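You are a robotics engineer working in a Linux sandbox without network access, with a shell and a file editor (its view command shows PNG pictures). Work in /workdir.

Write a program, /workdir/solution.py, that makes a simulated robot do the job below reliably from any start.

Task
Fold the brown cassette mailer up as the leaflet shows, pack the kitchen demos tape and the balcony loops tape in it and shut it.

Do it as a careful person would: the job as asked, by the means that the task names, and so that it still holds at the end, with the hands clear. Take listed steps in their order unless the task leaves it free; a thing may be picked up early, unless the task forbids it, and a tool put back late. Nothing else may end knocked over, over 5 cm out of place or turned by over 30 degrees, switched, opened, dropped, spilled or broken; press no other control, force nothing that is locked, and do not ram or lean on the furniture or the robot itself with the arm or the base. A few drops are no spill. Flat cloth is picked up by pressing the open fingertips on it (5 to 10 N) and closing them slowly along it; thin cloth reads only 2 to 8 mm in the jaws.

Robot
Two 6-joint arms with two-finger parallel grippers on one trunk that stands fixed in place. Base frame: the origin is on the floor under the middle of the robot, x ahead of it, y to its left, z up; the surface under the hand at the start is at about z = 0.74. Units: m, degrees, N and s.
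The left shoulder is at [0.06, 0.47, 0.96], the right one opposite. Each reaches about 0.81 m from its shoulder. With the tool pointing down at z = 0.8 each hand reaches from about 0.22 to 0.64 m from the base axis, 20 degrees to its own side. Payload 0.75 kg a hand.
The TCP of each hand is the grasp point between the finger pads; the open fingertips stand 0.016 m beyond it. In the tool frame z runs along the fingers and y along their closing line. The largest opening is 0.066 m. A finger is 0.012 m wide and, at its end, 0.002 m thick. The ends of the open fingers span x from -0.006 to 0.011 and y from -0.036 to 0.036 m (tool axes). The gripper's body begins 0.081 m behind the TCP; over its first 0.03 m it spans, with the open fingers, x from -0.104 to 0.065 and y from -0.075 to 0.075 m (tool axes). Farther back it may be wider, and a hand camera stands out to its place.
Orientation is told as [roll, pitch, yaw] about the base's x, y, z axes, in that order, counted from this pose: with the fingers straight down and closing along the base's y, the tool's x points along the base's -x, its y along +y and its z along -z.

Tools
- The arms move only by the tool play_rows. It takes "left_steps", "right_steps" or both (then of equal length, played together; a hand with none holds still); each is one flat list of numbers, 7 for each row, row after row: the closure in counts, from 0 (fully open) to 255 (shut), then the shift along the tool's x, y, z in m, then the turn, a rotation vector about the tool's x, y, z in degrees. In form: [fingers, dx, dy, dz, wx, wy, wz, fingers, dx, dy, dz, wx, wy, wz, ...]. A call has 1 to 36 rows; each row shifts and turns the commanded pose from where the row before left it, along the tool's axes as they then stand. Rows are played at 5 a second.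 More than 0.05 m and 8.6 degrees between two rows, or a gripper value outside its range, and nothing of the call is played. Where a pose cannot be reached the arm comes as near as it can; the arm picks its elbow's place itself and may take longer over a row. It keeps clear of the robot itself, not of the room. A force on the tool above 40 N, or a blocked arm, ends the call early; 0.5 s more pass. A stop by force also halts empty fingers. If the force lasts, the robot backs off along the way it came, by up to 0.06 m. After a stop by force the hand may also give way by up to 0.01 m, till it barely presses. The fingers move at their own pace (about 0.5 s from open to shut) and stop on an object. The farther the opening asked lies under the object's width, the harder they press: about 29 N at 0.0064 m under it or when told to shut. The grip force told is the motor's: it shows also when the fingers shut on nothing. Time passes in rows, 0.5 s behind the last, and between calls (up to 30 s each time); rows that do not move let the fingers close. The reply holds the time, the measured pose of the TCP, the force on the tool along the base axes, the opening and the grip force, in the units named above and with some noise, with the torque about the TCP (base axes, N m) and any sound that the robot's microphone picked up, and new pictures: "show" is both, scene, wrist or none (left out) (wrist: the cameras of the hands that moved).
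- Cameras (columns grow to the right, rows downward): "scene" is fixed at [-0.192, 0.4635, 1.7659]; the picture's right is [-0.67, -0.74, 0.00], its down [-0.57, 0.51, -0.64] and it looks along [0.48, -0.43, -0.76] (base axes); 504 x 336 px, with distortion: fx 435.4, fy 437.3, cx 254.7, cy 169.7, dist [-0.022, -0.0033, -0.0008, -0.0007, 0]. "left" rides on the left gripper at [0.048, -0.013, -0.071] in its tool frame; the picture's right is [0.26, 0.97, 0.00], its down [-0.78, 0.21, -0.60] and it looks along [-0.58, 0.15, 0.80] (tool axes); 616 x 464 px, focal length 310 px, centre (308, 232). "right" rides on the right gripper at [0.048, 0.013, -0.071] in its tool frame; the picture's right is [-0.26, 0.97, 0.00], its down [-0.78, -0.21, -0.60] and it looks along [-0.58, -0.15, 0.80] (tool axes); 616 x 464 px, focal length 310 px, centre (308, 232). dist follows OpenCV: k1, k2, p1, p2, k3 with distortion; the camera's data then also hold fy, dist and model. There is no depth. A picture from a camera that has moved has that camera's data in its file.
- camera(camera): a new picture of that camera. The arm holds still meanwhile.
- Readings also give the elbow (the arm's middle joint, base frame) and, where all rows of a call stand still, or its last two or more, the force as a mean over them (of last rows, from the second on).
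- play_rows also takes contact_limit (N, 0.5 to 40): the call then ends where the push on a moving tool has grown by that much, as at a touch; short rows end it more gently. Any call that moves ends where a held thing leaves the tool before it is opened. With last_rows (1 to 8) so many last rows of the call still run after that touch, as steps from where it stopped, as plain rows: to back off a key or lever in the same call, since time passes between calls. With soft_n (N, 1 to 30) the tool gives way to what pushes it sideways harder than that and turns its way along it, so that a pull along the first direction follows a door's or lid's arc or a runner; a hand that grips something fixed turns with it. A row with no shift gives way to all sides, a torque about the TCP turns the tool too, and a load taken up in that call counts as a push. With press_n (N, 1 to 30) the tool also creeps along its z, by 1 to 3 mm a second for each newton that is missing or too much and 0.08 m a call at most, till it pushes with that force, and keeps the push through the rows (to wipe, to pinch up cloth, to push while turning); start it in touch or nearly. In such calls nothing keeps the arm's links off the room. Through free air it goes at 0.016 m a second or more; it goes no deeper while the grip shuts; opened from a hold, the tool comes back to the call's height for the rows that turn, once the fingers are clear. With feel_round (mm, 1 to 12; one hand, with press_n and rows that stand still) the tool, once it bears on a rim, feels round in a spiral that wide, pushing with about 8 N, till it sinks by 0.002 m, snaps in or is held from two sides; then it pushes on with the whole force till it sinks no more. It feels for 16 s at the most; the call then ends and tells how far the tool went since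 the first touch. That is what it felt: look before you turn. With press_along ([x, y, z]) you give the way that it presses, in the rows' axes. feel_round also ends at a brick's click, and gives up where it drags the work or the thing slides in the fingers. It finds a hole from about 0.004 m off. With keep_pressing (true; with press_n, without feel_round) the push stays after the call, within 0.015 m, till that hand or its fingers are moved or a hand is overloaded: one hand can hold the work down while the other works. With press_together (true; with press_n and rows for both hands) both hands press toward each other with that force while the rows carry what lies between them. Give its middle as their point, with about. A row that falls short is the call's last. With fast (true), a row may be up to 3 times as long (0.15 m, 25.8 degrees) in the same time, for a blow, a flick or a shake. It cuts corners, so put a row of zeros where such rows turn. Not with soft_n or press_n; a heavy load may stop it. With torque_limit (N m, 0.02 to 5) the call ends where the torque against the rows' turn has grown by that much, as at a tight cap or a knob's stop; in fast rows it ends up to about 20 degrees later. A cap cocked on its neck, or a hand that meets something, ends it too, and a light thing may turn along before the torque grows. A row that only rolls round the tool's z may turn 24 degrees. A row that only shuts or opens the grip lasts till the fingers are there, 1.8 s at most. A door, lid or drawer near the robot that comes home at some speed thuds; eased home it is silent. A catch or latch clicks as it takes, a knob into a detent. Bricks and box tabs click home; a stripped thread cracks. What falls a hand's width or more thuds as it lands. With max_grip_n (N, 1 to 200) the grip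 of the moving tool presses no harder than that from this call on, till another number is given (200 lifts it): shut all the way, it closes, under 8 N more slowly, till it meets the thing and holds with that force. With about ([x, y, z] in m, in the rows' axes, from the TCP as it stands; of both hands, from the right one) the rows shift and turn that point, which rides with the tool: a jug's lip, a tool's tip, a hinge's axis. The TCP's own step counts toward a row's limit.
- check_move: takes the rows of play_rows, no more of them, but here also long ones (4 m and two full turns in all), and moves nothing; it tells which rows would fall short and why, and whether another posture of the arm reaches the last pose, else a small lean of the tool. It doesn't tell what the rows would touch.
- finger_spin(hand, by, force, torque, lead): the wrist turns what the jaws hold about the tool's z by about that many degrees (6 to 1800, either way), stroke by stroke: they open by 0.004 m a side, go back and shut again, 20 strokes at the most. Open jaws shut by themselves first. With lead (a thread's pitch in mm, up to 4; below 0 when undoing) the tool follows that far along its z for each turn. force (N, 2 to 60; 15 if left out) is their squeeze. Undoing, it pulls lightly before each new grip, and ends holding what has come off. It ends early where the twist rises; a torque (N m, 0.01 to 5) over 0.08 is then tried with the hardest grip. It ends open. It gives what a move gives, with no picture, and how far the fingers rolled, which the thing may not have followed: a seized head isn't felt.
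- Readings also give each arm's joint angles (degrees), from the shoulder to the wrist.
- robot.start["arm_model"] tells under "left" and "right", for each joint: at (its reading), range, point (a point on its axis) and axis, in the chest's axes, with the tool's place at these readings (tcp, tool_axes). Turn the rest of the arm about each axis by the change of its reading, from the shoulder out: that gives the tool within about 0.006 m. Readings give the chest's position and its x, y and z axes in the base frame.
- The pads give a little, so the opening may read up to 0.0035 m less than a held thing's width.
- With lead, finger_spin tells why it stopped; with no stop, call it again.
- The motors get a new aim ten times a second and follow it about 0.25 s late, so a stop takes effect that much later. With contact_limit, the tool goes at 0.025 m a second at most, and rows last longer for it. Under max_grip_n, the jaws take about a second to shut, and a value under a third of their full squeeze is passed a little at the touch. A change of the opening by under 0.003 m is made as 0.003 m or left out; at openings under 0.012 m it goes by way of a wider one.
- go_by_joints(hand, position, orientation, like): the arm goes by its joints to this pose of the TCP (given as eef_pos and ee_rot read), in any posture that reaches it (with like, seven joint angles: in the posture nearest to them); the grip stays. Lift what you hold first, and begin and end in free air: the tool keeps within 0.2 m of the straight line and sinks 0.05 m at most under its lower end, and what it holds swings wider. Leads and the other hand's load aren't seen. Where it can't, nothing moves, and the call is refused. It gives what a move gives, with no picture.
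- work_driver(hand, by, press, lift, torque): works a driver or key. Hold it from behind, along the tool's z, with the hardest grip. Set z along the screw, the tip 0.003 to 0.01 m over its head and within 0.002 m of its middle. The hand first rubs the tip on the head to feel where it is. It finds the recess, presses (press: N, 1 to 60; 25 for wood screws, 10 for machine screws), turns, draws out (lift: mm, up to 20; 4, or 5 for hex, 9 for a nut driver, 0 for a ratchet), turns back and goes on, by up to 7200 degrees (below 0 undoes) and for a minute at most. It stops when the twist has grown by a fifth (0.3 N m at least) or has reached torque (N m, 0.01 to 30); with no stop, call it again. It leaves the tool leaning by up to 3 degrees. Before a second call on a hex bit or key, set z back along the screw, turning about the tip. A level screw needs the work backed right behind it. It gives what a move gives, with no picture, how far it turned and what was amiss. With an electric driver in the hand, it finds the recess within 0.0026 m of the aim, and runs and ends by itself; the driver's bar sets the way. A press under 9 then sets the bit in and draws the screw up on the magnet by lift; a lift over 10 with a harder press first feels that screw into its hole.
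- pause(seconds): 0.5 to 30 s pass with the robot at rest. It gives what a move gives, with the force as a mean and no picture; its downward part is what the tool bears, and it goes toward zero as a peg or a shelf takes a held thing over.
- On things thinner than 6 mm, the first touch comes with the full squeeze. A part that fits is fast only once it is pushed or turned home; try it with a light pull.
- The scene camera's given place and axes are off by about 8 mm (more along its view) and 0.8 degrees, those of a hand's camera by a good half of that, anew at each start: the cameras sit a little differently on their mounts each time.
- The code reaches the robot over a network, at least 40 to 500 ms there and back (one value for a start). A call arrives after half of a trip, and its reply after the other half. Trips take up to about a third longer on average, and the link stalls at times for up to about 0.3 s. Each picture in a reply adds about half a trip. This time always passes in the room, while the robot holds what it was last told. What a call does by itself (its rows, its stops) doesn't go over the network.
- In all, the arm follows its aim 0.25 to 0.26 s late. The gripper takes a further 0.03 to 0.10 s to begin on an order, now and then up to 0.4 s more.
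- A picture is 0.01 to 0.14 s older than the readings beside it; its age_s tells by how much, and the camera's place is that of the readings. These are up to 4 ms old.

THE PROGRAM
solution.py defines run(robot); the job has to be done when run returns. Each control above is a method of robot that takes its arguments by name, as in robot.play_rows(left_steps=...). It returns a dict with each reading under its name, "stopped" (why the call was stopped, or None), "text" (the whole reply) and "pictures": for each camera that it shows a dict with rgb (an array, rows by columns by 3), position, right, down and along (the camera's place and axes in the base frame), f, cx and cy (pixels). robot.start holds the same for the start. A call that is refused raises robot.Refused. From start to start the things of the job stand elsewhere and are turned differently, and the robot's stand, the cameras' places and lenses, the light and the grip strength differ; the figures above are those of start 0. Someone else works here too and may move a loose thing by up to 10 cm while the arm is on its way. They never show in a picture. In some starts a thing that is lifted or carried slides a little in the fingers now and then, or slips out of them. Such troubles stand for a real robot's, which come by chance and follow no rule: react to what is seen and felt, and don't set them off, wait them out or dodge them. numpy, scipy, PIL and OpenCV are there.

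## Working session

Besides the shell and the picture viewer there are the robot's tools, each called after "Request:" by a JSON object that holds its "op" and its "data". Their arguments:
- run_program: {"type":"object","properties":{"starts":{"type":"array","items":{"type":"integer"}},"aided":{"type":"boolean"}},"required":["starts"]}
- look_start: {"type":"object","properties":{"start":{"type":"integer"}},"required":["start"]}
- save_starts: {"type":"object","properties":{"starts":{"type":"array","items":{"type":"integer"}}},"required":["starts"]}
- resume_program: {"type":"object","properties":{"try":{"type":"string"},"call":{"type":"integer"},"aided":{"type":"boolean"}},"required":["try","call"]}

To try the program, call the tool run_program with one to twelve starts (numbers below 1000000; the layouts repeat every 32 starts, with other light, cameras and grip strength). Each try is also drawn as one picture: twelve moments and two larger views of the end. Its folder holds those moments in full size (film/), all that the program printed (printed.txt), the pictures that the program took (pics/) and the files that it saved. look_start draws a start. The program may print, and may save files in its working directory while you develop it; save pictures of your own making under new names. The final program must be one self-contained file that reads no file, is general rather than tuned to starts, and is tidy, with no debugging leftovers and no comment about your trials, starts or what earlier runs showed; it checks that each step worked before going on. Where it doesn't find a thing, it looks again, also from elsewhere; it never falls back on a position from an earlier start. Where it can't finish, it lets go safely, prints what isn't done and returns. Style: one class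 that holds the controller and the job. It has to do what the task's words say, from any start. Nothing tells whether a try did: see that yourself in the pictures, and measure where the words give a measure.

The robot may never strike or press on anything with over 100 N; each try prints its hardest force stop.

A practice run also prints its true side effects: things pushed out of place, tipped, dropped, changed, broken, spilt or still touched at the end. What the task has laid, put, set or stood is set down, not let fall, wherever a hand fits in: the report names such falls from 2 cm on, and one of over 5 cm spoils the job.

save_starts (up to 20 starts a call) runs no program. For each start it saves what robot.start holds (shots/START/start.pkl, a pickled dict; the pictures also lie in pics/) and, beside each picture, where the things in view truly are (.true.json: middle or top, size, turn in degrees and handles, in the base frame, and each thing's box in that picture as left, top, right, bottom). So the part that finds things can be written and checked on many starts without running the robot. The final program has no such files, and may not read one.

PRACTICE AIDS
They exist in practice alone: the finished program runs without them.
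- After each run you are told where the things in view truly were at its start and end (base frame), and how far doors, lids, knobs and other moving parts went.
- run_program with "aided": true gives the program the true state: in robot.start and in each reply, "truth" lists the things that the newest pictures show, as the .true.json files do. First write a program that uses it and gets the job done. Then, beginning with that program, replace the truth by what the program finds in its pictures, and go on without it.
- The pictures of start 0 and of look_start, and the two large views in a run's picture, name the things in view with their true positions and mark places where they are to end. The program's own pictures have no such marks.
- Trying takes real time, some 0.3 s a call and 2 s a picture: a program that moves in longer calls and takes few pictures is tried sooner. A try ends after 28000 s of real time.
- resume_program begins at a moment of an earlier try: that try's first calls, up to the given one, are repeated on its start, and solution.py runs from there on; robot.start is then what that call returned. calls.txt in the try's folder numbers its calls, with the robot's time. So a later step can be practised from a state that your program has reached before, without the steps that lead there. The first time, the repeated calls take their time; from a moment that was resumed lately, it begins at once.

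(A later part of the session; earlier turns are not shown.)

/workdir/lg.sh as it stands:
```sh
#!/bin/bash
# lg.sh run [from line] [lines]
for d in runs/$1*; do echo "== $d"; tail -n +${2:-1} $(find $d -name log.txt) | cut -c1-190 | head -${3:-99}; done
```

```bash
cd /workdir; wc -l src/*.py; cat src/c_job.py
```

```text
  472 src/a_geo.py
   23 src/a_plan.py
  334 src/b_ctl.py
  730 src/c_job.py
 1559 total
    # ------------------------------------------------------------ the flat blank and the long walls

    def offset_from(self, station):
        """How far the mailer is from a place: the distance, with 2 mm counted for each degree."""
        error = twist(inv(place(*station)) @ self.box)
        return np.hypot(norm(error[:2]), 2 * error[5])

    def drag(self, x, y):
        """Slide the mailer to a place under the left fingertips, first of all away from the tapes."""
        h, start = "left", self.box
        T = aim(h, (30, 45, 3.5), -90, -8, 15) if self.angles["back"] < 20 else aim(h, (-25, 70, 3.5), -90, 5, 15)
        self.swing(h, up(T, 90), 0)
        self.approach(h, up(T, 5))
        self.move(h, T, step=2)
        self.press(h, 11)
        self.move(h, hold=1)
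        course = [place(*point, yaw_of(start)) for point in ((start[0, 3], (start[1, 3] + y) / 2), (x, y))]
        self.move(h, *[inv(start) @ box @ T for box in course], step=7, hold=1)
        self.box = course[-1]
        self.press(h, 0)
        self.move(h, up(T, 6), up(T, 90))

    def lift_ear(self, wall):
        """Pin the wall under one fingertip and curl its left ear up with the other, so that it can be gripped."""
        h, ear, length = "left", f"left {wall} ear", 46.8
        rest = max(self.angles[ear], 0)
        top, squeeze = (34, 6) if rest < 6 else (60, 7)
        inset = 64 - length * cos(rest)

        def pinned(tilt, z, opening=OPEN):
            return by_finger(shift(76 if wall == "back" else -76, 80 - inset, z) @ turn(x=tilt) @ DOWN, opening, -1)

        rise, run = length * sin(top), inset + length * cos(top)
        span = np.hypot(rise, run)
        tilt = np.degrees(np.arctan2(rise, run) - np.arcsin(.6 * length * sin(rest) / span))
        self.swing(h, pinned(-1.7, 70), OPEN)
        self.approach(h, pinned(-1.7, 6))
        self.move(h, pinned(-1.7, 2.5), step=2)
        self.press(h, 25, -1)
        self.move(h, hold=1)
        self.move(h, opening=span - 4, hold=2, max_grip_n=squeeze)
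        self.move(h, *[pinned(a, 2.5, 64 + (span - 64) * (a / tilt) ** 2)
                       for a in np.linspace(2, tilt, int(tilt / 4) + 1)], hold=1)
        self.press(h, 0)
        self.move(h, pinned(tilt, 5, span))
        self.move(h, pinned(tilt, 5) @ shift(y=2), opening=OPEN, hold=1, max_grip_n=200)
        self.angles[ear] = max(rest, .6 * (top - 14))
        self.move(h, back(self.goal(h), 30), up(back(self.goal(h), 30), 70))

    def carry(self, station, *hands):
        """Carry the mailer to a place, just clear of the table, with the hands that are on it."""
        way = inv(self.box) @ place(*station)
        self.track({h: [(move @ self.goal(h), self.arms[h].opening) for move in (shift(z=4), up(way, 4), way)]
                    for h in hands}, step=12, angle=3, hold=1)
        self.box = place(*station)

    def take_ear(self, wall, grip, height, flipped=False):
        """Take a wall's left ear as it stands, and bring it into this grip."""
        h = "left"
        T = pose(spot(f"left {wall} ear", self.angles, 76 if wall == "back" else -76, 106, 3.5), grip[:3, :3])
        self.swing(h, up(back(T, 35), height), 28, flipped)
        self.approach(h, back(T, 35))
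        self.move(h, T, step=8, hold=1)
        self.move(h, *[between(T, grip, t) for t in (.01, .2, .5, 1)], opening=0, hold=1)
        self.check_grip(h, "the ear", 1, 5)

    def leave_ear(self, height):
        T = back(self.goal("left"), 30)
        self.move("left", opening=24, hold=2)
        self.move("left", back(self.goal("left"), 15), up(T, 50), up(T, height))

    def fold_wall(self, wall, station, next_station):
        """Bend the back or front wall well past upright by its left ear, then carry the mailer on by it."""
        h, ear, now = "left", f"left {wall} ear", self.angles[wall]
        x, heading, ear_angles, most, rest = WALL_FOLDS[wall]

        def grip(angle, ear_angle=None):
            ear_angle = np.interp(angle, (0, 45, 90, 130, 150), ear_angles) if ear_angle is None else ear_angle
            return clamp(ear, {wall: angle, ear: ear_angle}, x, 106, heading, -1)

        if now < 20 and norm(self.box[:2, 3] - station[:2]) > 35:
            return self.drag(*station[:2])
        if now < 20 and self.angles[ear] < 20:
            return self.lift_ear(wall)
        if now < 20 and self.offset_from(station) > 14:
            self.take_ear(wall, clamp(ear, {ear: 50}, x, 106, -90 - max(yaw_of(self.box), 0) / 2, -1), 80)
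            self.carry(station, h)
            self.angles[ear] = 30
            return self.leave_ear(80)
        self.take_ear(wall, grip(now), 130 if wall == "back" else 80, flipped=wall == "back")
        self.move(h, *[grip(a) for a in (5, 20, 45, 60, 75, 90, 110, 120, 130, most) if a > now], angle=4)
        self.angles.update({wall: rest, ear: 0})
        self.check_grip(h, "the ear", 1, 5)
        self.call("pause", seconds=30)
        self.move(h, grip(130), grip(110), grip(rest + 11), grip(rest + 3, 0), angle=5)
        self.carry(next_station, h)
        self.leave_ear(170)

    # ------------------------------------------------------------ ears and sides

    def front_grip(self, h, angle=88):
        y, lean, face = (27, 29, -1) if h == "left" else (19, 36, 1)
        return clamp("front", {"front": angle}, -76, SIGN[h] * y, -SIGN[h] * lean, SIGN[h] * face)

    def hold_front(self, h, station):
        """Take the front wall, set it upright and hold the mailer down by it at the given place."""
        T = self.front_grip(h, self.angles["front"])
        self.swing(h, up(back(T, 60), 40), 30)
        self.approach(h, back(T, 45))
        self.move(h, T, step=12, hold=1)
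        self.move(h, opening=0, hold=2)
        self.check_grip(h, "the front wall", 1, 5)
        if self.offset_from(station) > 15:
            self.carry(station, h)
        self.move(h, self.front_grip(h), angle=3)
        self.angles["front"] = 88
        self.press(h, 8)
        self.move(h, hold=1)

    def release_front(self, h):
        T = self.front_grip(h)
        self.press(h, 0)
        self.move(h, T)
        self.move(h, opening=25, hold=2)
        self.move(h, back(T, 50), up(back(T, 70), 80))

    def sweep_ear(self, h, wall):
        """Push an ear round with the closed fingertips, far enough for it to stay square."""
        ear, wall_angle = f"{h} {wall} ear", self.angles[wall]
        first, last = np.array(EAR_POSTURES[ear])

        def behind(angle, gap=5, y=117):
            point = spot(ear, {wall: wall_angle, ear: angle}, 84.5 if wall == "back" else -84.5, y * SIGN[h], -gap)
            return aim(h, point, *first + (last - first) * np.clip(angle / 146, 0, 1))

        now = min(self.angles[ear], 60)
        beside = behind(now, 22, 134)
        self.swing(h, up(back(beside, 70), 30), 0)
        self.move(h, back(beside, 50), beside, behind(now, 22), step=15, hold=1)
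        self.move(h, *[behind(a) for a in (now, 15, 30, 50, 70, 90, 110, 125, 146) if a >= now], step=8, hold=1)
        self.angles[ear] = 82
        self.call("pause", seconds=30)
        self.move(h, *[behind(a) for a in (125, 105, 85, 70)], step=8)
        self.move(h, back(behind(65), 40), up(back(behind(65), 80), 40))

    def ears_in(self, h):
        return min(self.angles[f"{h} {wall} ear"] for wall in ("front", "back")) > 68

    def fold_ears(self, h):
        if self.offset_from(EAR_STATION) > 25:
            self.stand_by("right")
            self.hold_front("left", EAR_STATION)
            return self.release_front("left")
        self.stand_by(h)
        self.hold_front(OTHER[h], EAR_STATION)
        for wall in ("front", "back"):
            if self.angles[f"{h} {wall} ear"] <= 68:
                self.sweep_ear(h, wall)
        self.stand_by(h)
        self.release_front(OTHER[h])

    def stand_by(self, h):
        self.swing(h, inv(self.box) @ aim(h, (330, self.box[1, 3] + 260 if h == "left" else -250, 1000)))

    def under_side(self, h, total, opening=0, lean=0, gap=0):
        """The pose in which one finger bears on a side's last panel when its creases add up to total."""
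        x, outs, fores, yaws = SIDE_POSTURES[h]
        progress = np.interp(total, (0, 75, 138, 207), (0, .3, .7, 1))
        out = np.interp(total, (0, 75, 138, 180, 207, 240, 270), (*outs, outs[-1], 10, 3, 0)) + lean
        slant = np.clip(112 - out - total, 0, 90)
        y = 203 - np.interp(total, (80, 138, 180, 200, 220, 235), (26, 18, 14, 12, 6, 1)) * cos(slant)
        gap += 1 + 26 * sin(slant) + min(3, .3 * slant)
        point = spot(f"{h} inner", side_angles(h, total), x, SIGN[h] * y, -gap)
        T = aim(h, point, 180 + np.interp(progress, (0, 1), yaws), np.interp(progress, (0, 1), fores), out)
        return by_finger(T, opening, SIGN[h])

    def scoop_side(self, h, grip, tilt):
        """Tip the mailer up by the other hand's grip, get under the side, and set the mailer down again."""
        holder, s = OTHER[h], SIGN[h]
        now = np.clip(self.angles[f"{h} outer"], 0, 60)

        def tipped(k):
            return turn(x=s * tilt * k, about=(0, -83.3 * s, 0))

        self.press(holder, 0)
        self.move(holder, *[tipped(k) @ grip for k in (.25, .5, .75, 1)], step=10, angle=3)
        T = tipped(1) @ self.under_side(h, now, 0, tilt + now, 6)
        self.swing(h, shift(0, 40 * s, 78) @ T, 0)
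        self.move(h, shift(0, 40 * s, 18) @ T, T, step=15, hold=1)
        self.press(holder, 9)
        shares = np.linspace(1, 0, 7)
        self.track({holder: [(tipped(k) @ grip, 0) for k in shares],
                    h: [(tipped(k) @ self.under_side(h, 75 + (now - 75) * k, 0, (tilt + now) * k), 0)
                        for k in shares]}, step=8, angle=4)
        self.angles.update(side_angles(h, 75))

    def raise_right_side(self):
        """Lift the right side, bring the mailer within the right hand's reach, and crease the side to stay half up."""
        h = "right"
        self.stand_by(h)
        if self.side_low(h):
            self.hold_front("left", EAR_STATION)
            self.scoop_side(h, self.front_grip("left"), 25)
            self.press("left", 0)
            self.carry(RIGHT_STATION, "left", h)
            self.press("left", 10)
            self.move("left", hold=1)
            self.move(h, *[self.under_side(h, total) for total in (95, 115, 138, 160)], step=6, angle=4, hold=2)
            self.call("pause", seconds=20)
            self.move(h, *[self.under_side(h, total) for total in (138, 115, 95, 75)],
                      self.under_side(h, 75, gap=8), step=10, angle=4)
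            self.angles.update({"right outer": 51, "right top": 30, "right inner": 2})
            self.move(h, up(back(self.goal(h), 40), 40))
            self.stand_by(h)
        else:
            self.hold_front("left", RIGHT_STATION)
        self.release_front("left")

    def square_back(self):
        """Press the left fingertips on the left back ear and draw the back wall upright by it."""
        h, ear = "left", "left back ear"

        def on_ear(angle):
            point = spot(ear, {"back": angle, ear: min(self.angles[ear] - 4, 80)}, 99, 115, 1.5)
            return aim(h, point - (6, 0, 2), 90, 0, 50) @ shift(8.4, 0, 10)

        course = [on_ear(angle) for angle in np.linspace(self.angles["back"], 92, 7)]
        self.swing(h, up(back(course[0], 40), 50), 0)
        self.approach(h, up(course[0], 12))
        self.move(h, course[0], step=4)
        self.press(h, 10)
        self.move(h, course[0], *course, step=8, hold=3)
        self.angles["back"] = 90

    def reach_side(self, h):
        """Roll a side that stands half up on to level; one that has sprung back is taken between the fingers."""
        if h not in self.creased:
            T = self.under_side(h, 75, gap=12)
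            self.swing(h, up(back(T, 40), 40), 0)
            self.move(h, back(T, 40), T, step=15)
            return self.roll_over(h, 75, 95, 115, 138, 160, 180)

        def over(y, z, out, opening):
            T = aim(h, (SIDE_POSTURES[h][0], SIGN[h] * y, z), 212, 0, out)
            return by_finger(T, opening, SIGN[h]), opening

        T, opening = over(108, 100, 18, 20)
        self.swing(h, shift(-30, 30 * SIGN[h], 30) @ T, opening)
        self.approach(h, T, step=15)
        self.track({h: [over(96, 80, 22, 45), over(82, 66, 26, 64), over(66, 64, 24, 60), over(53, 59, 18, 50),
                        over(45, 52, 14, 43)]}, step=6, hold=1)

    def roll_over(self, h, *totals):
        openings = np.interp(totals, (95, 115, 138, 160, 180, 195, 207, 240), (0, 20, 50, 60, 62, 57, 54, 40))
        inward = np.interp(totals, (95, 138, 180, 207, 238), (0, 8, 12, 8, 0)) * (h == "right")
        self.track({h: [(shift(y=y) @ self.under_side(h, total, w), w)
                        for total, w, y in zip(totals, openings, inward)]}, step=5, angle=4, hold=1)

    def astride_side(self, h, opening, z):
        """The pose in which the outer finger lies along a side wall, and the other one is in the box."""
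        T = self.under_side(h, 270, 10)
        T[1:3, 3] = SIGN[h] * (84.8 - opening / 2), z
        return T, opening

    def wipe_side(self, h, squeeze, pull):
        """Grip both walls high up and slide down; the outward pull loads the finger that takes the inner one along."""
        def astride(z):
            return self.astride_side(h, 10, z)[0]

        self.move(h, opening=16, hold=2)
        self.move(h, astride(36))
        self.move(h, opening=0, hold=11, max_grip_n=squeeze)
        self.press(h, 10 + squeeze)
        with suppress(Setback):
            self.move(h, shift(y=SIGN[h] * pull) @ astride(4), step=3, hold=3)
        self.press(h, 0)
        self.move(h, up(self.goal(h), max(self.held_up(h), 0) + 3), hold=1)
        self.move(h, astride(self.goal(h)[2, 3]), step=10, hold=2)

    def weigh_down(self):
        """Swing the left back ear in under the left fingertips, so that their push keeps the mailer from tipping."""
        self.press("left", 14)
        self.move("left", self.goal("left"), shift(3, -24) @ self.goal("left"), step=4, hold=2)

    def close_side(self, h):
        """Roll the inner wall down, squeeze it to the outer one and wipe it down until its tabs click home."""
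        astride, self.clicks = partial(self.astride_side, h), 0
        self.roll_over(h, *(214, 228, 238) if h in self.creased else (195, 207, 218, 228, 238))
        self.creased.append(h)
        self.press(h, 8, SIGN[h])
        self.track({h: [astride(33, 5), astride(27, 3.5)]}, step=3, angle=4, hold=2)
        self.press(h, 0)
        self.track({h: [astride(w, 4) for w in (24, 20, 16, 12, 8, 4)] + [(astride(6, 4)[0], 0)]}, step=8, hold=3)
        for count, (squeeze, pull) in enumerate(2 * [(18, 10), (20, 18), (16, 24), (21, 12)]):
            if self.clicks < 2 and 6 < self.width(h) < 22:
                if count == 1 and h == "right":
                    self.weigh_down()
< truncated lines 303-434 >
...= dict(press_n=5, press_along=(-poses[0][2, :3]).tolist())
        self.swing(h, up(poses[0], 50), 50)
        self.approach(h, poses[0])
        try:
            self.move(h, hold=9, **pressing)
            self.move(h, *poses[1:], step=4, angle=2, hold=2, **pressing)
        finally:
            self.take_stock()
        self.move(h, up(self.goal(h), 80))

    def tip_tape(self, face):
        """Pinch a lying tape between its left edge and its face, tip it up, and wedge it upright by closing further."""
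        h, hinge = "right", face @ shift(0, -TAPE[2] / 2, -TAPE[1])

        def pinch(angle, opening, gap=0):
            point = turn(x=angle) @ [0, TAPE[2] + 1 + gap, 4, 1] - [0, min(angle / 4, 5), 0, 0]
            tilt, fore = min(angle - 12, 56), np.interp(angle, (0, 42), (20, -4))
            T = inv(self.box) @ hinge @ pose(point) @ turn(x=tilt) @ aim(h, (0, 0, 0), 0, fore)
            return by_finger(T, opening, 1)

        self.swing(h, up(pinch(0, 63, 10), 70), 63)
        self.approach(h, up(pinch(0, 63, 10), 8))
        self.move(h, up(pinch(0, 63, -2), 8), step=3, hold=1)
        self.move(h, up(pinch(0, 63, -2), 1), step=2)
        self.press(h, 14, -1)
        self.move(h, hold=1)
        self.move(h, opening=46, hold=7, max_grip_n=7)
        self.check_grip(h, "the fallen tape", 49, 65)
        span = self.width(h)
        hinge = hinge @ shift(y=(span - 63) / 2 - 2)
        self.move(h, *[pinch(angle, span) for angle in range(3, 70, 3)], hold=1)
        self.press(h, 10, 1)
        self.track({h: [(pinch(angle, opening), opening) for angle, opening in ((71, 47), (75, 38), (82, 28))]},
                   step=1.5, hold=2, max_grip_n=15)
        self.track({h: [(pinch(90, 36), 36)]}, step=2, hold=1, max_grip_n=200)
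        self.press(h, 0)
        self.move(h, up(self.goal(h), 10), up(back(self.goal(h), 20), 80), step=10)
        return hinge @ shift(0, -5 - TAPE[1] / 2, TAPE[2])

    def raise_tape(self, name, face):
        """Bring a fallen tape to free table beside the stand and set it on edge there; returns its top's pose."""
        h, slots = "right", list(self.slots.values()) or [face]
        stand = place(*np.mean(slots, 0)[:2, 3], yaw_of(slots[0])) @ shift(z=TAPE[1])
        x, y = (inv(stand) @ face)[:2, 3]
        side = 1 if y > -60 else -1
        free = stand @ shift(x, 145 if side > 0 else min(y, -130))
        if side > 0:
            free = free @ shift((325 - free[0, 3]) / free[0, 0])
        if free[1, 3] > -75:
            self.move_box(SPARE_STATION)
        for count in range(7):
            plane = place(*face[:2, 3], yaw_of(stand)) @ shift(z=TAPE[1])
            self.swing(h, inv(self.box) @ plane @ aim(h, (-35, -13, 150), 0, 0, 5), OPEN)
            patch, error = colour_patch([self.view(h)], TAPES[name], plane, (150, 150), TAPE[::2])
            if error[0] < -35:
                break
            face = plane @ patch
            x, y = (inv(stand) @ face)[:2, 3]
            along, across, *_, yaw = twist(inv(free) @ face)
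            if abs(along) < 25 and abs(across) < 12 and abs(yaw) < 20 and abs(error).max() < 8:
                return self.tip_tape(face)
            if abs(x) < 90 and abs(y) < 100 and count % 2 == 0:
                face = stand @ shift(x, 115 * side)
                self.sweep_stand(stand @ shift(x, y - 55 * side), face)
            else:
                self.slide_tape(face, free @ shift(along), free)
                face = free
        raise Setback(f"the fallen {name} could not be brought to a free place")

    def lay_tape(self, name, top, floor):
        """Stand a tape on its edge in the box, leaning forward, and let it down flat on the lower finger."""
        h, grip = "right", aim("right", (0, 0, -13), 0, 18)
        T = inv(self.box) @ top @ grip
        self.swing(h, up(T, 60), 44)
        self.approach(h, up(T, 25))
        self.move(h, T, step=10)
        self.move(h, opening=0, hold=2)
        self.check_grip(h, f"the {name}", 13, 20)

        def leaning(angle, height=0):
            return shift(36, 0, floor + height) @ turn(y=angle - 90) @ turn(z=90) @ shift(0, -8.5, 70) @ grip

        def under_rim(angle, pitch, depth, opening):
            point = (36 - 70 * cos(angle) + depth * cos(pitch) + opening / 2 * sin(pitch), 0,
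                     floor + 70 * sin(angle) - depth * sin(pitch) + opening / 2 * cos(pitch))
            return pose(point, leaning(pitch)[:3, :3]), opening

        self.move(h, up(T, 85), step=15)
        self.check_grip(h, f"the {name}", 13, 20)
        if self.offset_from(BOX_STATION) > 25:
            self.move_box(BOX_STATION)
        self.swing(h, shift(-50, -240, 110) @ leaning(58), angle=5)
        self.approach(h, shift(-40, -100, 90) @ leaning(55), shift(-20, 0, 75) @ leaning(53), leaning(52, 45),
                      leaning(50, 8), step=15)
        self.check_grip(h, f"the {name}", 13, 20)
        self.move(h, leaning(49, -1), step=3, hold=1)
        self.track({h: [under_rim(49, 49, 13, 17), under_rim(49, 50, 13, 26)]}, step=8, angle=4, hold=1)
        self.track({h: [under_rim(42, 59, 11, 30), under_rim(35, 68, 9, 35), under_rim(30, 76, 7, 40)]},
                   step=4, angle=4, hold=1)
        self.track({h: [under_rim(27, 77, 1, 40), under_rim(25, 77, -8, 40)]}, step=3, angle=4, hold=1)
        T = back(self.goal(h), 60)
        self.move(h, T, shift(-50, -20, 45) @ T, shift(-50, -120, 60) @ T)

    def centre_tape(self, name, offset, top):
        """Feel that a tape lies flat, and draw it to the middle of the back wall, clear of flap and wings."""
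        h = "right"
        T = shift(-12, offset[1], top + 1) @ turn(y=-20) @ turn(z=90) @ aim(h, (0, 0, 0), 0, 20)
        self.swing(h, shift(-80, -130, 130) @ T, 0)
        self.approach(h, back(T, 80), back(T, 20))
        self.move(h, T, step=4)
        self.press(h, 5)
        self.move(h, hold=2)
        flat = abs(self.held_up(h) + 1) < 6
        self.move(h, shift(np.clip(16 - offset[0], 0, 20), -offset[1]) @ T, step=2, hold=2)
        self.press(h, 0)
        T = back(self.goal(h), 85)
        self.move(h, up(self.goal(h), 5), T, shift(-40, -120, 45) @ T)
        if flat:
            self.packed.append(name)

    def pack_tape(self):
        """Take the next step with the tapes; one that has fallen waits until the stand is empty."""
        floor = CARD + TAPE[1] * len(self.packed)
        waiting = sorted((name for name in TAPES if name not in self.packed), key=self.fallen.count)
        if self.offset_from(BOX_STATION) > 25:
            return self.move_box(BOX_STATION)
        self.stand_by("left")
        for name in waiting:
            patch, error = colour_patch(self.views, TAPES[name], self.box @ shift(z=floor + TAPE[1]), (52, 76),
                                        TAPE[::2])
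            if error[0] > -60:
                return self.centre_tape(name, np.clip(patch[:2, 3], -20, 20) * (abs(error).max() < 14), floor + TAPE[1])
        name = waiting[0]
        top, standing = self.find_tape(name)
        if not standing:
            self.fallen.append(name)
            if len(waiting) > 1 and waiting[1] not in self.fallen:
                return
            top = self.raise_tape(name, top)
        self.lay_tape(name, top, floor)

    # ------------------------------------------------------------ the lid

    def crease_flap(self):
        h = "left"
        if self.offset_from(BOX_STATION) > 25:
            return self.move_box(BOX_STATION)

        def grip(angle):
            return clamp("flap", {**self.angles, "flap": angle}, 240, 36, -118, 1)

        now = self.angles["flap"]
        self.stand_by("right")
        self.swing(h, up(back(grip(now), 70), 20), 30)
        self.approach(h, back(grip(now), 45))
        self.move(h, grip(now), step=12, hold=1)
        self.move(h, opening=0, hold=2)
        self.check_grip(h, "the tuck flap", 1, 5)
        self.press(h, 10)
        self.move(h, hold=1)
        self.move(h, *[grip(a) for a in (15, 30, 45, 60, 75, 90, 110, 132) if a > now], angle=4, hold=1)
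        self.angles["flap"] = 76
        self.call("pause", seconds=30)
        self.move(h, grip(110), grip(90), grip(76), angle=4)
        self.press(h, 0)
        self.move(h, opening=20, hold=2)
        self.move(h, back(grip(76), 50), up(back(grip(76), 80), 40))

    def crease_wing(self, h):
        """Hold the front wall in the other hand and push a wing round until it stays square to the lid."""
        holder, wing, s = OTHER[h], f"{h} wing", SIGN[h]
        y, lean, face, duck = (-22, 8, -1, 16) if holder == "left" else (27, 38, 1, 0)
        T = clamp("front", WALLS_UP, -91, -s * y, s * lean, -s * face)
        way_in = [back(pose(T[:3, 3], (turn(y=-k * duck) @ T)[:3, :3]), distance)
                  for distance, k in ((60, 1), (32, 1), (10, 1), (0, .6), (0, 0))]
        way_in[0] = shift(-20, -40 * s, 20) @ way_in[0]
        stops, postures = list(WING_POSTURES[h]), np.array(list(WING_POSTURES[h].values()))

        def behind(angle, gap=4):
            lid = self.angles["lid"] + np.interp(angle, (0, 20, 60, 140), (0, 6, 6, -3))
            point = spot(wing, {**WALLS_UP, "lid": lid, wing: angle}, 155.5, 110 * s, -gap)
            return aim(h, point, *[np.interp(angle, stops, course) for course in postures.T])

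        self.stand_by(h)
        self.swing(holder, way_in[0], 30)
        self.approach(holder, way_in[1])
        self.move(holder, *way_in[2:], step=10, hold=1)
        self.move(holder, opening=0, hold=2)
        self.check_grip(holder, "the front wall", 1, 5)
        if self.offset_from(BOX_STATION) > 10:
            self.carry(BOX_STATION, holder)
        self.press(holder, 10)
        self.move(holder, hold=1)
        now = np.clip(self.angles[wing], 0, 70)
        self.swing(h, up(back(behind(now, 20), 60), 20), 0)
        self.move(h, back(behind(now, 20), 40), behind(now, 20), step=15, hold=1)
        self.move(h, *[behind(a) for a in (now, 15, 30, 50, 70, 90, 110, 125, 140, 155, stops[-1]) if a >= now],
                  step=8, hold=1)
        self.angles[wing] = 96
        self.call("pause", seconds=30)
        self.move(h, *[behind(a) for a in (140, 120, 100, 80, 62)], step=8)
        self.move(h, back(behind(60), 40), up(back(behind(60), 80), 40))
        self.press(holder, 0)
        self.move(holder, opening=26, hold=2)
        self.move(holder, *way_in[-2::-1], step=15)

    def shut_lid(self):
        """Straddle the corner of lid and flap, bring it down with the flap squeezed in, and press the lid home."""
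        h, now = "left", self.angles["lid"]

        def leaning(point, fore):
            return pose(point) @ turn(y=-fore) @ turn(x=-15) @ turn(z=-90) @ DOWN

        def astride(lid):
            flap = np.interp(lid - now, (0, 15), (self.angles["flap"], np.interp(lid, (15, 35, 54, 66, 70),
                                                                                 (86, 92, 116, 116, 110))))
            angles = {**WALLS_UP, "lid": lid, "flap": flap}
            a, b = spot("flap", angles, 244, 0), spot("lid", angles, 212 - np.interp(lid, (0, 8, 50), (8, 12, 28)), 0)
            return leaning((a + b) / 2, np.degrees(np.arctan2(b[2] - a[2], b[0] - a[0]))), norm(b - a)

        def on_lid(lid, opening, fore):
            return by_finger(leaning(spot("lid", {**WALLS_UP, "lid": lid}, 184, 0), fore), opening, 1), opening

        T, opening = astride(now)
        self.stand_by("right")
        self.swing(h, shift(0, 10, 40) @ T, opening + 8)
        self.approach(h, up(T, 10))
        self.move(h, T, step=3)
        self.press(h, 4, fore=1)
        self.track({h: [astride(a) for a in (now + 4, 15, 22, 28, 35, 42, 48, 54, 58, 62, 66, 70) if a >= now + 4]},
                   step=4, angle=4, hold=1)
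        self.track({h: [on_lid(71, 44, 28), on_lid(76, 56, 22)]}, step=4, angle=4, hold=1)
        self.press(h, 10, 1)
        self.track({h: [on_lid(a, 62, 15) for a in (80, 84, 87, 90)]}, step=4, angle=4, hold=2)
        self.press(h, 16, 1)
        self.move(h, hold=4)
        if self.held_up(h) > 7:
            raise Setback("the lid does not go down")
        self.angles.update(lid=90, flap=90)
        self.call("pause", seconds=10)
        self.press(h, 0)
        self.move(h, up(self.goal(h), 100))

    # ------------------------------------------------------------ the job

    def stages(self):
        """The job in order: what is to be done, its test, the step toward it, and the creases that this changes."""
        def at_least(panel, angle):
            return lambda: self.angles[panel] > angle

        for wall, stations in (("back", (BACK_STATION, FRONT_STATION)), ("front", (FRONT_STATION, EAR_STATION))):
            yield (f"{wall} wall up", at_least(wall, 66), partial(self.fold_wall, wall, *stations),
                   (wall, f"left {wall} ear"))
        for h in SIGN:
            yield (f"{h} ears in", partial(self.ears_in, h), partial(self.fold_ears, h),
                   ("back", "front", f"{h} back ear", f"{h} front ear"))
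        yield ("right side rolled", partial(self.side_done, "right"), self.fold_right_side,
               ("front", "back", "left front ear", "right outer"))
        yield "left side rolled", partial(self.side_done, "left"), self.fold_left_side, ("lid", "left outer")
        for count, which in enumerate(("first", "second")):
            yield f"{which} tape packed", lambda count=count: len(self.packed) > count, self.pack_tape, ("lid",)
        yield "tuck flap bent", at_least("flap", 65), self.crease_flap, ("lid", "flap")
        for h in SIGN:
            yield f"{h} wing bent", at_least(f"{h} wing", 60), partial(self.crease_wing, h), ("lid", f"{h} wing")
        yield "lid shut", at_least("lid", 87), self.shut_lid, ("lid", "flap")

    def succeeds(self, action, *arguments):
        try:
            action(*arguments)
        except Setback as setback:
            print(f"Setback: {setback}")
            self.let_go()
            return False
        return True

    def attain(self, done, step, changed):
        """Repeat a step, and look after each, until its test holds."""
        for self.attempt in range(TRIES):
            if done():
                return
            self.succeeds(step)
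            if not any(self.succeeds(self.look, changed) for _ in range(3)):
                raise Setback("the mailer could not be measured")
        if not done():
            raise Setback("it did not work in several tries")

    def run(self):
        stages = list(self.stages())
        try:
            self.calibrate()
            self.look()
            while stages:
                self.attain(*stages[0][1:])
                stages.pop(0)
            print("Done: both tapes are packed and the mailer is shut.")
        except Setback as setback:
            print(f"Stopped: {setback}. Not done: {', '.join(stage[0] for stage in stages)}.")
            self.let_go()


def run(robot):
    MailerPacker(robot).run()
```

```bash
cd /workdir; sed -n 290,375p src/c_job.py; for s in 116 118 119 120 125; do ./lg.sh 106_start$s | sed -n '14,22p'; echo; done
```

```text
        self.press(h, 8, SIGN[h])
        self.track({h: [astride(33, 5), astride(27, 3.5)]}, step=3, angle=4, hold=2)
        self.press(h, 0)
        self.track({h: [astride(w, 4) for w in (24, 20, 16, 12, 8, 4)] + [(astride(6, 4)[0], 0)]}, step=8, hold=3)
        for count, (squeeze, pull) in enumerate(2 * [(18, 10), (20, 18), (16, 24), (21, 12)]):
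            if self.clicks < 2 and 6 < self.width(h) < 22:
                if count == 1 and h == "right":
                    self.weigh_down()
                self.wipe_side(h, squeeze, pull)
        locked = 7 < self.width(h) < 12 and self.clicks
        self.move(h, opening=22 if locked else OPEN, hold=4, max_grip_n=200)
        self.move(h, astride(0, 100)[0], shift(-40, 50 * SIGN[h]) @ astride(0, 135)[0])
        if not locked:
            self.angles.update(states(f"{h} outer")[-2])
            raise Setback(f"the {h} inner wall did not click home")
        self.angles.update({**side_angles(h, 270), f"{h} front ear": 90, f"{h} back ear": 90})

    def seat_side(self, h):
        """Press on the top of a side wall, so that its tabs are fully home."""
        aside = shift(-40, 50 * SIGN[h], 40)
        spots = [aim(h, (x, 77.5 * SIGN[h], 62), 78, 10) for x in (-15, 5, -30)]
        self.swing(h, aside @ spots[0], 0)
        for T in spots:
            self.approach(h, up(T, 8))
            self.move(h, T, step=3)
            self.press(h, 24)
            self.move(h, hold=3)
            self.press(h, 0)
            self.move(h, up(T, 15))
            if self.clicks >= 2:
                break
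        self.seated.add(h)
        self.move(h, aside @ T)

    def side_low(self, h):
        return self.angles[f"{h} outer"] < 42 and h not in self.creased

    def side_up(self, h):
        return self.angles[f"{h} outer"] > 75 and self.angles[f"{h} top"] > 60

    def side_done(self, h):
        return self.side_up(h) and h in self.seated

    def fold_right_side(self):
        h = "right"
        if self.side_up(h):
            return self.seat_side(h)
        if self.side_low(h) or self.offset_from(RIGHT_STATION) > 20:
            return self.raise_right_side()
        self.stand_by(h)
        self.square_back()
        self.reach_side(h)
        self.box = self.box @ shift(y=5)  # The mailer gives way a little as its side is pushed up.
        self.close_side(h)
        self.press("left", 0)
        self.move("left", up(self.goal("left"), 15), up(back(self.goal("left"), 70), 50))
        self.seat_side(h)

    def hold_side(self, h, station):
        """Take a finished side wall, and the mailer by it to the given place."""
        T = aim(h, (-5, 80 * SIGN[h], 38), 0, 35)
        self.swing(h, shift(-20, 100 * SIGN[h] if h == "right" else 20, 80) @ T, 35)
        self.approach(h, up(T, 35))
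        self.move(h, T, step=12)
        self.move(h, opening=0, hold=2)
        self.check_grip(h, "the side wall", 7, 12)
        if self.offset_from(station) > 10:
            self.carry(station, h)
        return T

    def release_side(self, h):
        T = back(self.goal(h), 45)
        self.press(h, 0)
        self.move(h, opening=30, hold=1)
        self.move(h, T, shift(0, -70 if h == "right" else 20, 20) @ T)

    def fold_left_side(self):
        h = "left"
        if self.side_up(h):
            return self.seat_side(h)
        self.stand_by(h)
        grip = self.hold_side("right", BOX_STATION)
        self.press("right", 8)
        self.move("right", hold=1)
        if self.side_low(h):
            for wall in ("front", "back") if self.attempt or self.angles["left front ear"] < 80 else ("back",):
256 t764 box 338,125,-5  q0.88 c0 fr=86 ba=62 lfe=81 ro=51 rt=27 ri=2
  squared
  held up -2.5  held up -1.5  held up 0.1  held up -2.4  held up -2.4  held up -0.5  held up 1.4  held up -2.6Setback: the right inner wall did not click home
332 t939 box 326,93,-14  q0.67 c5 fr=79 ba=70 lfe=43 ro=-6 rt=0 ri=0
351 t982 box 339,124,-4  q0.86 c1 fr=86 ba=70 lfe=48 ro=52 rt=50 ri=38
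  squared
  364 STOP stopped in row 7 (right hand): the held thing left the tool; the commanded pose 
  held up -2.2  held up 1.6  held up 4.1  held up 1.5  held up -2.1  held up 2.9  held up 5.6  held up 2.8Setback: the right inner wall did not click home
435 t1166 box 317,109,-23  q0.69 c4 fr=72 ba=65 lfe=88 ro=54 rt=41 ri=70

263 t771 box 340,125,-5  q0.84 c0 fr=86 ba=63 lfe=78 ro=51 rt=26 ri=4
  squared
  held up -1.6  held up 5.7  held up 11.7  held up 5.3  held up -0.1  held up 2.1  held up 6.2  held up -0.7Setback: the right inner wall did not click home
340 t947 box 337,101,-11  q0.74 c1 fr=75 ba=66 lfe=72 ro=52 rt=51 ri=39
359 t987 box 339,125,-5  q0.84 c1 fr=85 ba=67 lfe=71 ro=52 rt=51 ri=38
  squared
  373 STOP stopped in row 6 (right hand): the held thing left the tool; the commanded pose 
  held up -1.1  held up 0.8  held up 2.5  held up -0.9  held up -1.6  held up 1.3  held up 2.8  held up 0.6Setback: the right inner wall did not click home
438 t1158 box 339,105,-10  q0.75 c1 fr=73 ba=66 lfe=78 ro=52 rt=51 ri=39

250 t677 box 349,198,-4  q0.96 c1 fr=87 ba=61 rfe=80 rbe=82
278 t765 box 338,126,-4  q0.86 c1 fr=87 ba=62 lfe=83 ro=51 rt=27 ri=2
  squared
  held up -2.2  held up 0.4  held up 1.3  held up 0.2  held up -2.3  held up -0.1  held up 1.1  held up 0.2Setback: the right inner wall did not click home
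353 t932 box 327,102,-13  q0.71 c1 fr=79 ba=69 lfe=19 ro=52 rt=86 ri=90
370 t968 box 339,123,-5  q0.84 c1 fr=86 ba=68 lfe=43 ro=52 rt=50 ri=38
  squared
  held up -2.4  held up -0.4  held up 0.9  held up -2.2  held up -2.3  held up 0.3  held up 2.1  held up -1.4Setback: the right inner wall did not click home
445 t1135 box 308,108,-29  q0.81 c3 fr=73 ba=64 lfe=90 ro=52 rt=38 ri=71

223 t574 box 351,189,-7  q0.88 c1 fr=87 ba=62 lfe=92 lbe=84
254 t703 box 352,191,-5  q0.95 c1 fr=87 ba=61 rfe=83 rbe=83
282 t792 box 341,126,-4  q0.84 c1 fr=87 ba=62 lfe=87 ro=51 rt=27 ri=3
  squared
  held up -0.4  307 STOP stopped in row 2 (right hand): the held thing left the tool; the commanded pose 
  held up 1.1  held up 2.1  held up 1.5  held up -1.2  held up -0.1  held up 0.2  held up 0.6Setback: the right inner wall did not click home
368 t969 box 331,85,-13  q0.77 c1 fr=86 ba=74 lfe=-0 ro=52 rt=51 ri=38
384 t1004 box 338,123,-5  q0.84 c1 fr=87 ba=73 lfe=45 ro=52 rt=51 ri=38
  squared

237 t671 box 356,194,-0  q0.94 c1 fr=87 ba=62 rfe=82 rbe=81
265 t760 box 337,125,-5  q0.84 c1 fr=87 ba=63 lfe=73 ro=51 rt=27 ri=3
  squared
  held up -1.0  held up 5.5  held up 8.8  held up 2.4  held up -1.0  held up 1.6  held up 4.7  held up 2.0Setback: the right inner wall did not click home
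345 t942 box 316,105,-22  q0.73 c1 fr=71 ba=63 lfe=86 ro=52 rt=49 ri=36
Setback: left hand out of reach, approached as far as the arm can
362 t974 box 334,120,-9  q0.80 c1 fr=69 ba=63 lfe=88 ro=52 rt=50 ri=37
  squared
Setback: the right inner wall did not click home
```

```bash
cd /workdir; for s in 104 117 121 122 124 128; do echo S$s; ./lg.sh 106_start$s | sed -n '14,24p' | cut -c1-200; echo; done; ls runs/096_start75 runs/106_start116; cat dev/tr3.py
```

```text
S104
242 t770 box 352,196,-5  q0.96 c1 fr=85 ba=62 rfe=83 rbe=82
268 t864 box 339,127,-5  q0.87 c1 fr=85 ba=63 lfe=79 ro=51 rt=27 ri=2
  squared
  held up -2.0  295 heard click, click
  held up 17.9  close_side calls 18
315 t987 box 337,101,-8  q0.83 c1 fr=89 ba=91 lfe=78 ro=91 rt=90 ri=90
  347 STOP stopped in row 7 (left hand): the held thing left the tool; the commanded pose i
  353 heard click, click
  held up -1.4  close_side calls 12
370 t1179 box 363,118,-10  q0.93 c0 li=-0 lo=91 lt=90 li=90
  375 kitchen demos tape [ 447.7 -226.7] -16.1 True None

S117
269 t748 box 339,126,-5  q0.82 c1 fr=85 ba=61 lfe=82 ro=50 rt=28 ri=1
  squared
  283 STOP stopped in row 7 (right hand): the held thing left the tool; the commanded pose 
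  289 heard click, click
  held up 7.0  close_side calls 12
310 t834 box 344,126,-6  q0.84 c1 fr=88 ba=88 lfe=82 ro=91 rt=90 ri=90
  336 STOP stopped in row 7 (left hand): the held thing left the tool; the commanded pose i
  342 heard click, click
  held up 6.6  close_side calls 12
359 t966 box 360,114,-10  q0.90 c0 li=-1 lo=90 lt=90 li=90
  366 kitchen demos tape [352.2 -67.3] -3.4 True None

S121
229 t624 box 344,195,-6  q0.85 c1 fr=87 ba=63 lfe=88 lbe=82
258 t755 box 345,196,-5  q0.94 c1 fr=87 ba=61 rfe=81 rbe=82
287 t850 box 340,124,-5  q0.84 c1 fr=87 ba=63 lfe=85 ro=51 rt=27 ri=3
  squared
  304 heard click, click
  held up -0.9  close_side calls 11
324 t950 box 344,124,-6  q0.88 c1 fr=88 ba=91 lfe=84 ro=91 rt=90 ri=90
  352 heard click, click
  held up 5.3  close_side calls 11
371 t1094 box 356,118,-10  q0.93 c0 li=-1 lo=90 lt=90 li=90
  380 kitchen demos tape [445. -88.] -3.9 True None

S122
248 t677 box 349,196,-5  q0.96 c1 fr=87 ba=62 rfe=80 rbe=80
274 t764 box 339,125,-5  q0.85 c1 fr=87 ba=63 lfe=81 ro=52 rt=27 ri=3
  squared
  291 heard click, click
  held up 10.4  close_side calls 11
309 t852 box 341,124,-6  q0.87 c1 fr=88 ba=91 lfe=81 ro=91 rt=90 ri=90
  334 STOP stopped in row 7 (left hand): the held thing left the tool; the commanded pose i
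  340 heard click, click
  held up 8.3  close_side calls 12
357 t983 box 362,116,-10  q0.94 c0 li=-1 lo=90 lt=90 li=90
  362 kitchen demos tape [ 371.1 -178.2] 15.3 True None

S124
256 t850 box 340,124,-5  q0.89 c1 fr=87 ba=63 lfe=79 ro=51 rt=27 ri=2
  squared
  274 heard click, click
  held up 13.4  close_side calls 11
294 t958 box 341,125,-5  q0.87 c1 fr=88 ba=91 lfe=79 ro=91 rt=90 ri=90
  331 heard click, click
  held up -1.4  close_side calls 11
349 t1160 box 359,114,-11  q0.93 c0 li=-1 lo=90 lt=90 li=90
  354 kitchen demos tape [ 398.  -182.1] -16.5 True None
375 t1222 box 363,114,-13  q0.95 c0 li=-1
  centre [13.5  3.5] None [4. 1.]

S128
247 t676 box 349,196,-5  q0.95 c1 fr=86 ba=62 rfe=84 rbe=81
274 t762 box 339,126,-5  q0.89 c1 fr=86 ba=63 lfe=82 ro=51 rt=27 ri=2
  squared
  291 heard click, click
  held up -1.7  close_side calls 11
311 t851 box 344,125,-6  q0.86 c0 fr=88 ba=90 lfe=81 ro=91 rt=90 ri=90
  340 heard click, click
  held up 1.6  close_side calls 11
359 t987 box 361,121,-10  q0.90 c0 li=-2 lo=90 lt=90 li=90
  364 kitchen demos tape [ 405.7 -226.8] 33.7 True None
385 t1035 box 361,121,-10  q0.89 c0 li=-2

runs/096_start75:
cal44.pkl
calls.txt
film
film.png
log.txt
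look100.pkl
look118.pkl
look131.pkl
look144.pkl
look157.pkl
look173.pkl
look205.pkl
look232.pkl
look261.pkl
look335.pkl
look350.pkl
look429.pkl
look48.pkl
look508.pkl
look523.pkl
look59.pkl
look601.pkl
look73.pkl
look87.pkl
pics
printed.txt
s100.pkl
s118.pkl
s131.pkl
s144.pkl
s157.pkl
s173.pkl
s205.pkl
s232.pkl
s261.pkl
s335.pkl
s350.pkl
s429.pkl
s48.pkl
s508.pkl
s523.pkl
s59.pkl
s601.pkl
s73.pkl
s87.pkl
solution.py

runs/106_start116:
cal48.pkl
calls.txt
film
film.png
log.txt
look110.pkl
look127.pkl
look141.pkl
look155.pkl
look173.pkl
look201.pkl
look229.pkl
look256.pkl
look332.pkl
look351.pkl
look429.pkl
look435.pkl
look451.pkl
look52.pkl
look526.pkl
look532.pkl
look548.pkl
look625.pkl
look640.pkl
look65.pkl
look722.pkl
look728.pkl
look745.pkl
look82.pkl
look825.pkl
look831.pkl
look95.pkl
pics
printed.txt
s110.pkl
s127.pkl
s141.pkl
s155.pkl
s173.pkl
s201.pkl
s229.pkl
s256.pkl
s332.pkl
s351.pkl
s435.pkl
s451.pkl
s52.pkl
s532.pkl
s548.pkl
s625.pkl
s640.pkl
s65.pkl
s728.pkl
s745.pkl
s82.pkl
s831.pkl
s95.pkl
solution.py

def st(s,tag,h):
    B,A=s.true_state();m=s.truth.get('brown cassette mailer')
    print(s.n,tag,'w%.1f g%.0f'%(s.width(h),s.reply[h+'_grasp_force']),'tip',s.tip(h,s.joints(h))[:3,3],'F',np.round(s.reply[h+'_wrist_force']),'' if B is None else 'dy %.0f z%.0f'%(twist(inv(s.B0)@B)[1],1000*m['centre'][2]-741),' '.join(f'{short(k)}={A[k]:.1f}' for k in (h+' outer',h+' top',h+' inner','back','front') if k in A))
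_tk=Dev.track
def track(s,keys,**k):
    import inspect
    fn=[f.function for f in inspect.stack()[1:4]]
    h=list(keys)[0]
    on=fn[0]=='close_side' or fn[0]=='roll_over' or fn[1]=='wipe_side' and k.get('hold') in(11,3)
    if on: s.truth={};k['show']='both'
    _tk(s,keys,**k)
    if on: st(s,fn[0][:4],h)
Dev.track=track
_ro=Dev.roll_over
def roll_over(s,h,*t):
    if t[0]>190:
        for part in (t[:-2],t[-2:]): _ro(s,h,*part)
    else: _ro(s,h,*t)
Dev.roll_over=roll_over
_lk=Dev.look
def look(s,c=()):
    if not hasattr(s,"B0"): s.B0=s.box
    try: _lk(s,c)
    finally:
        B=s.true_state()[0]
        if B is not None: s.B0=B
Dev.look=look
```

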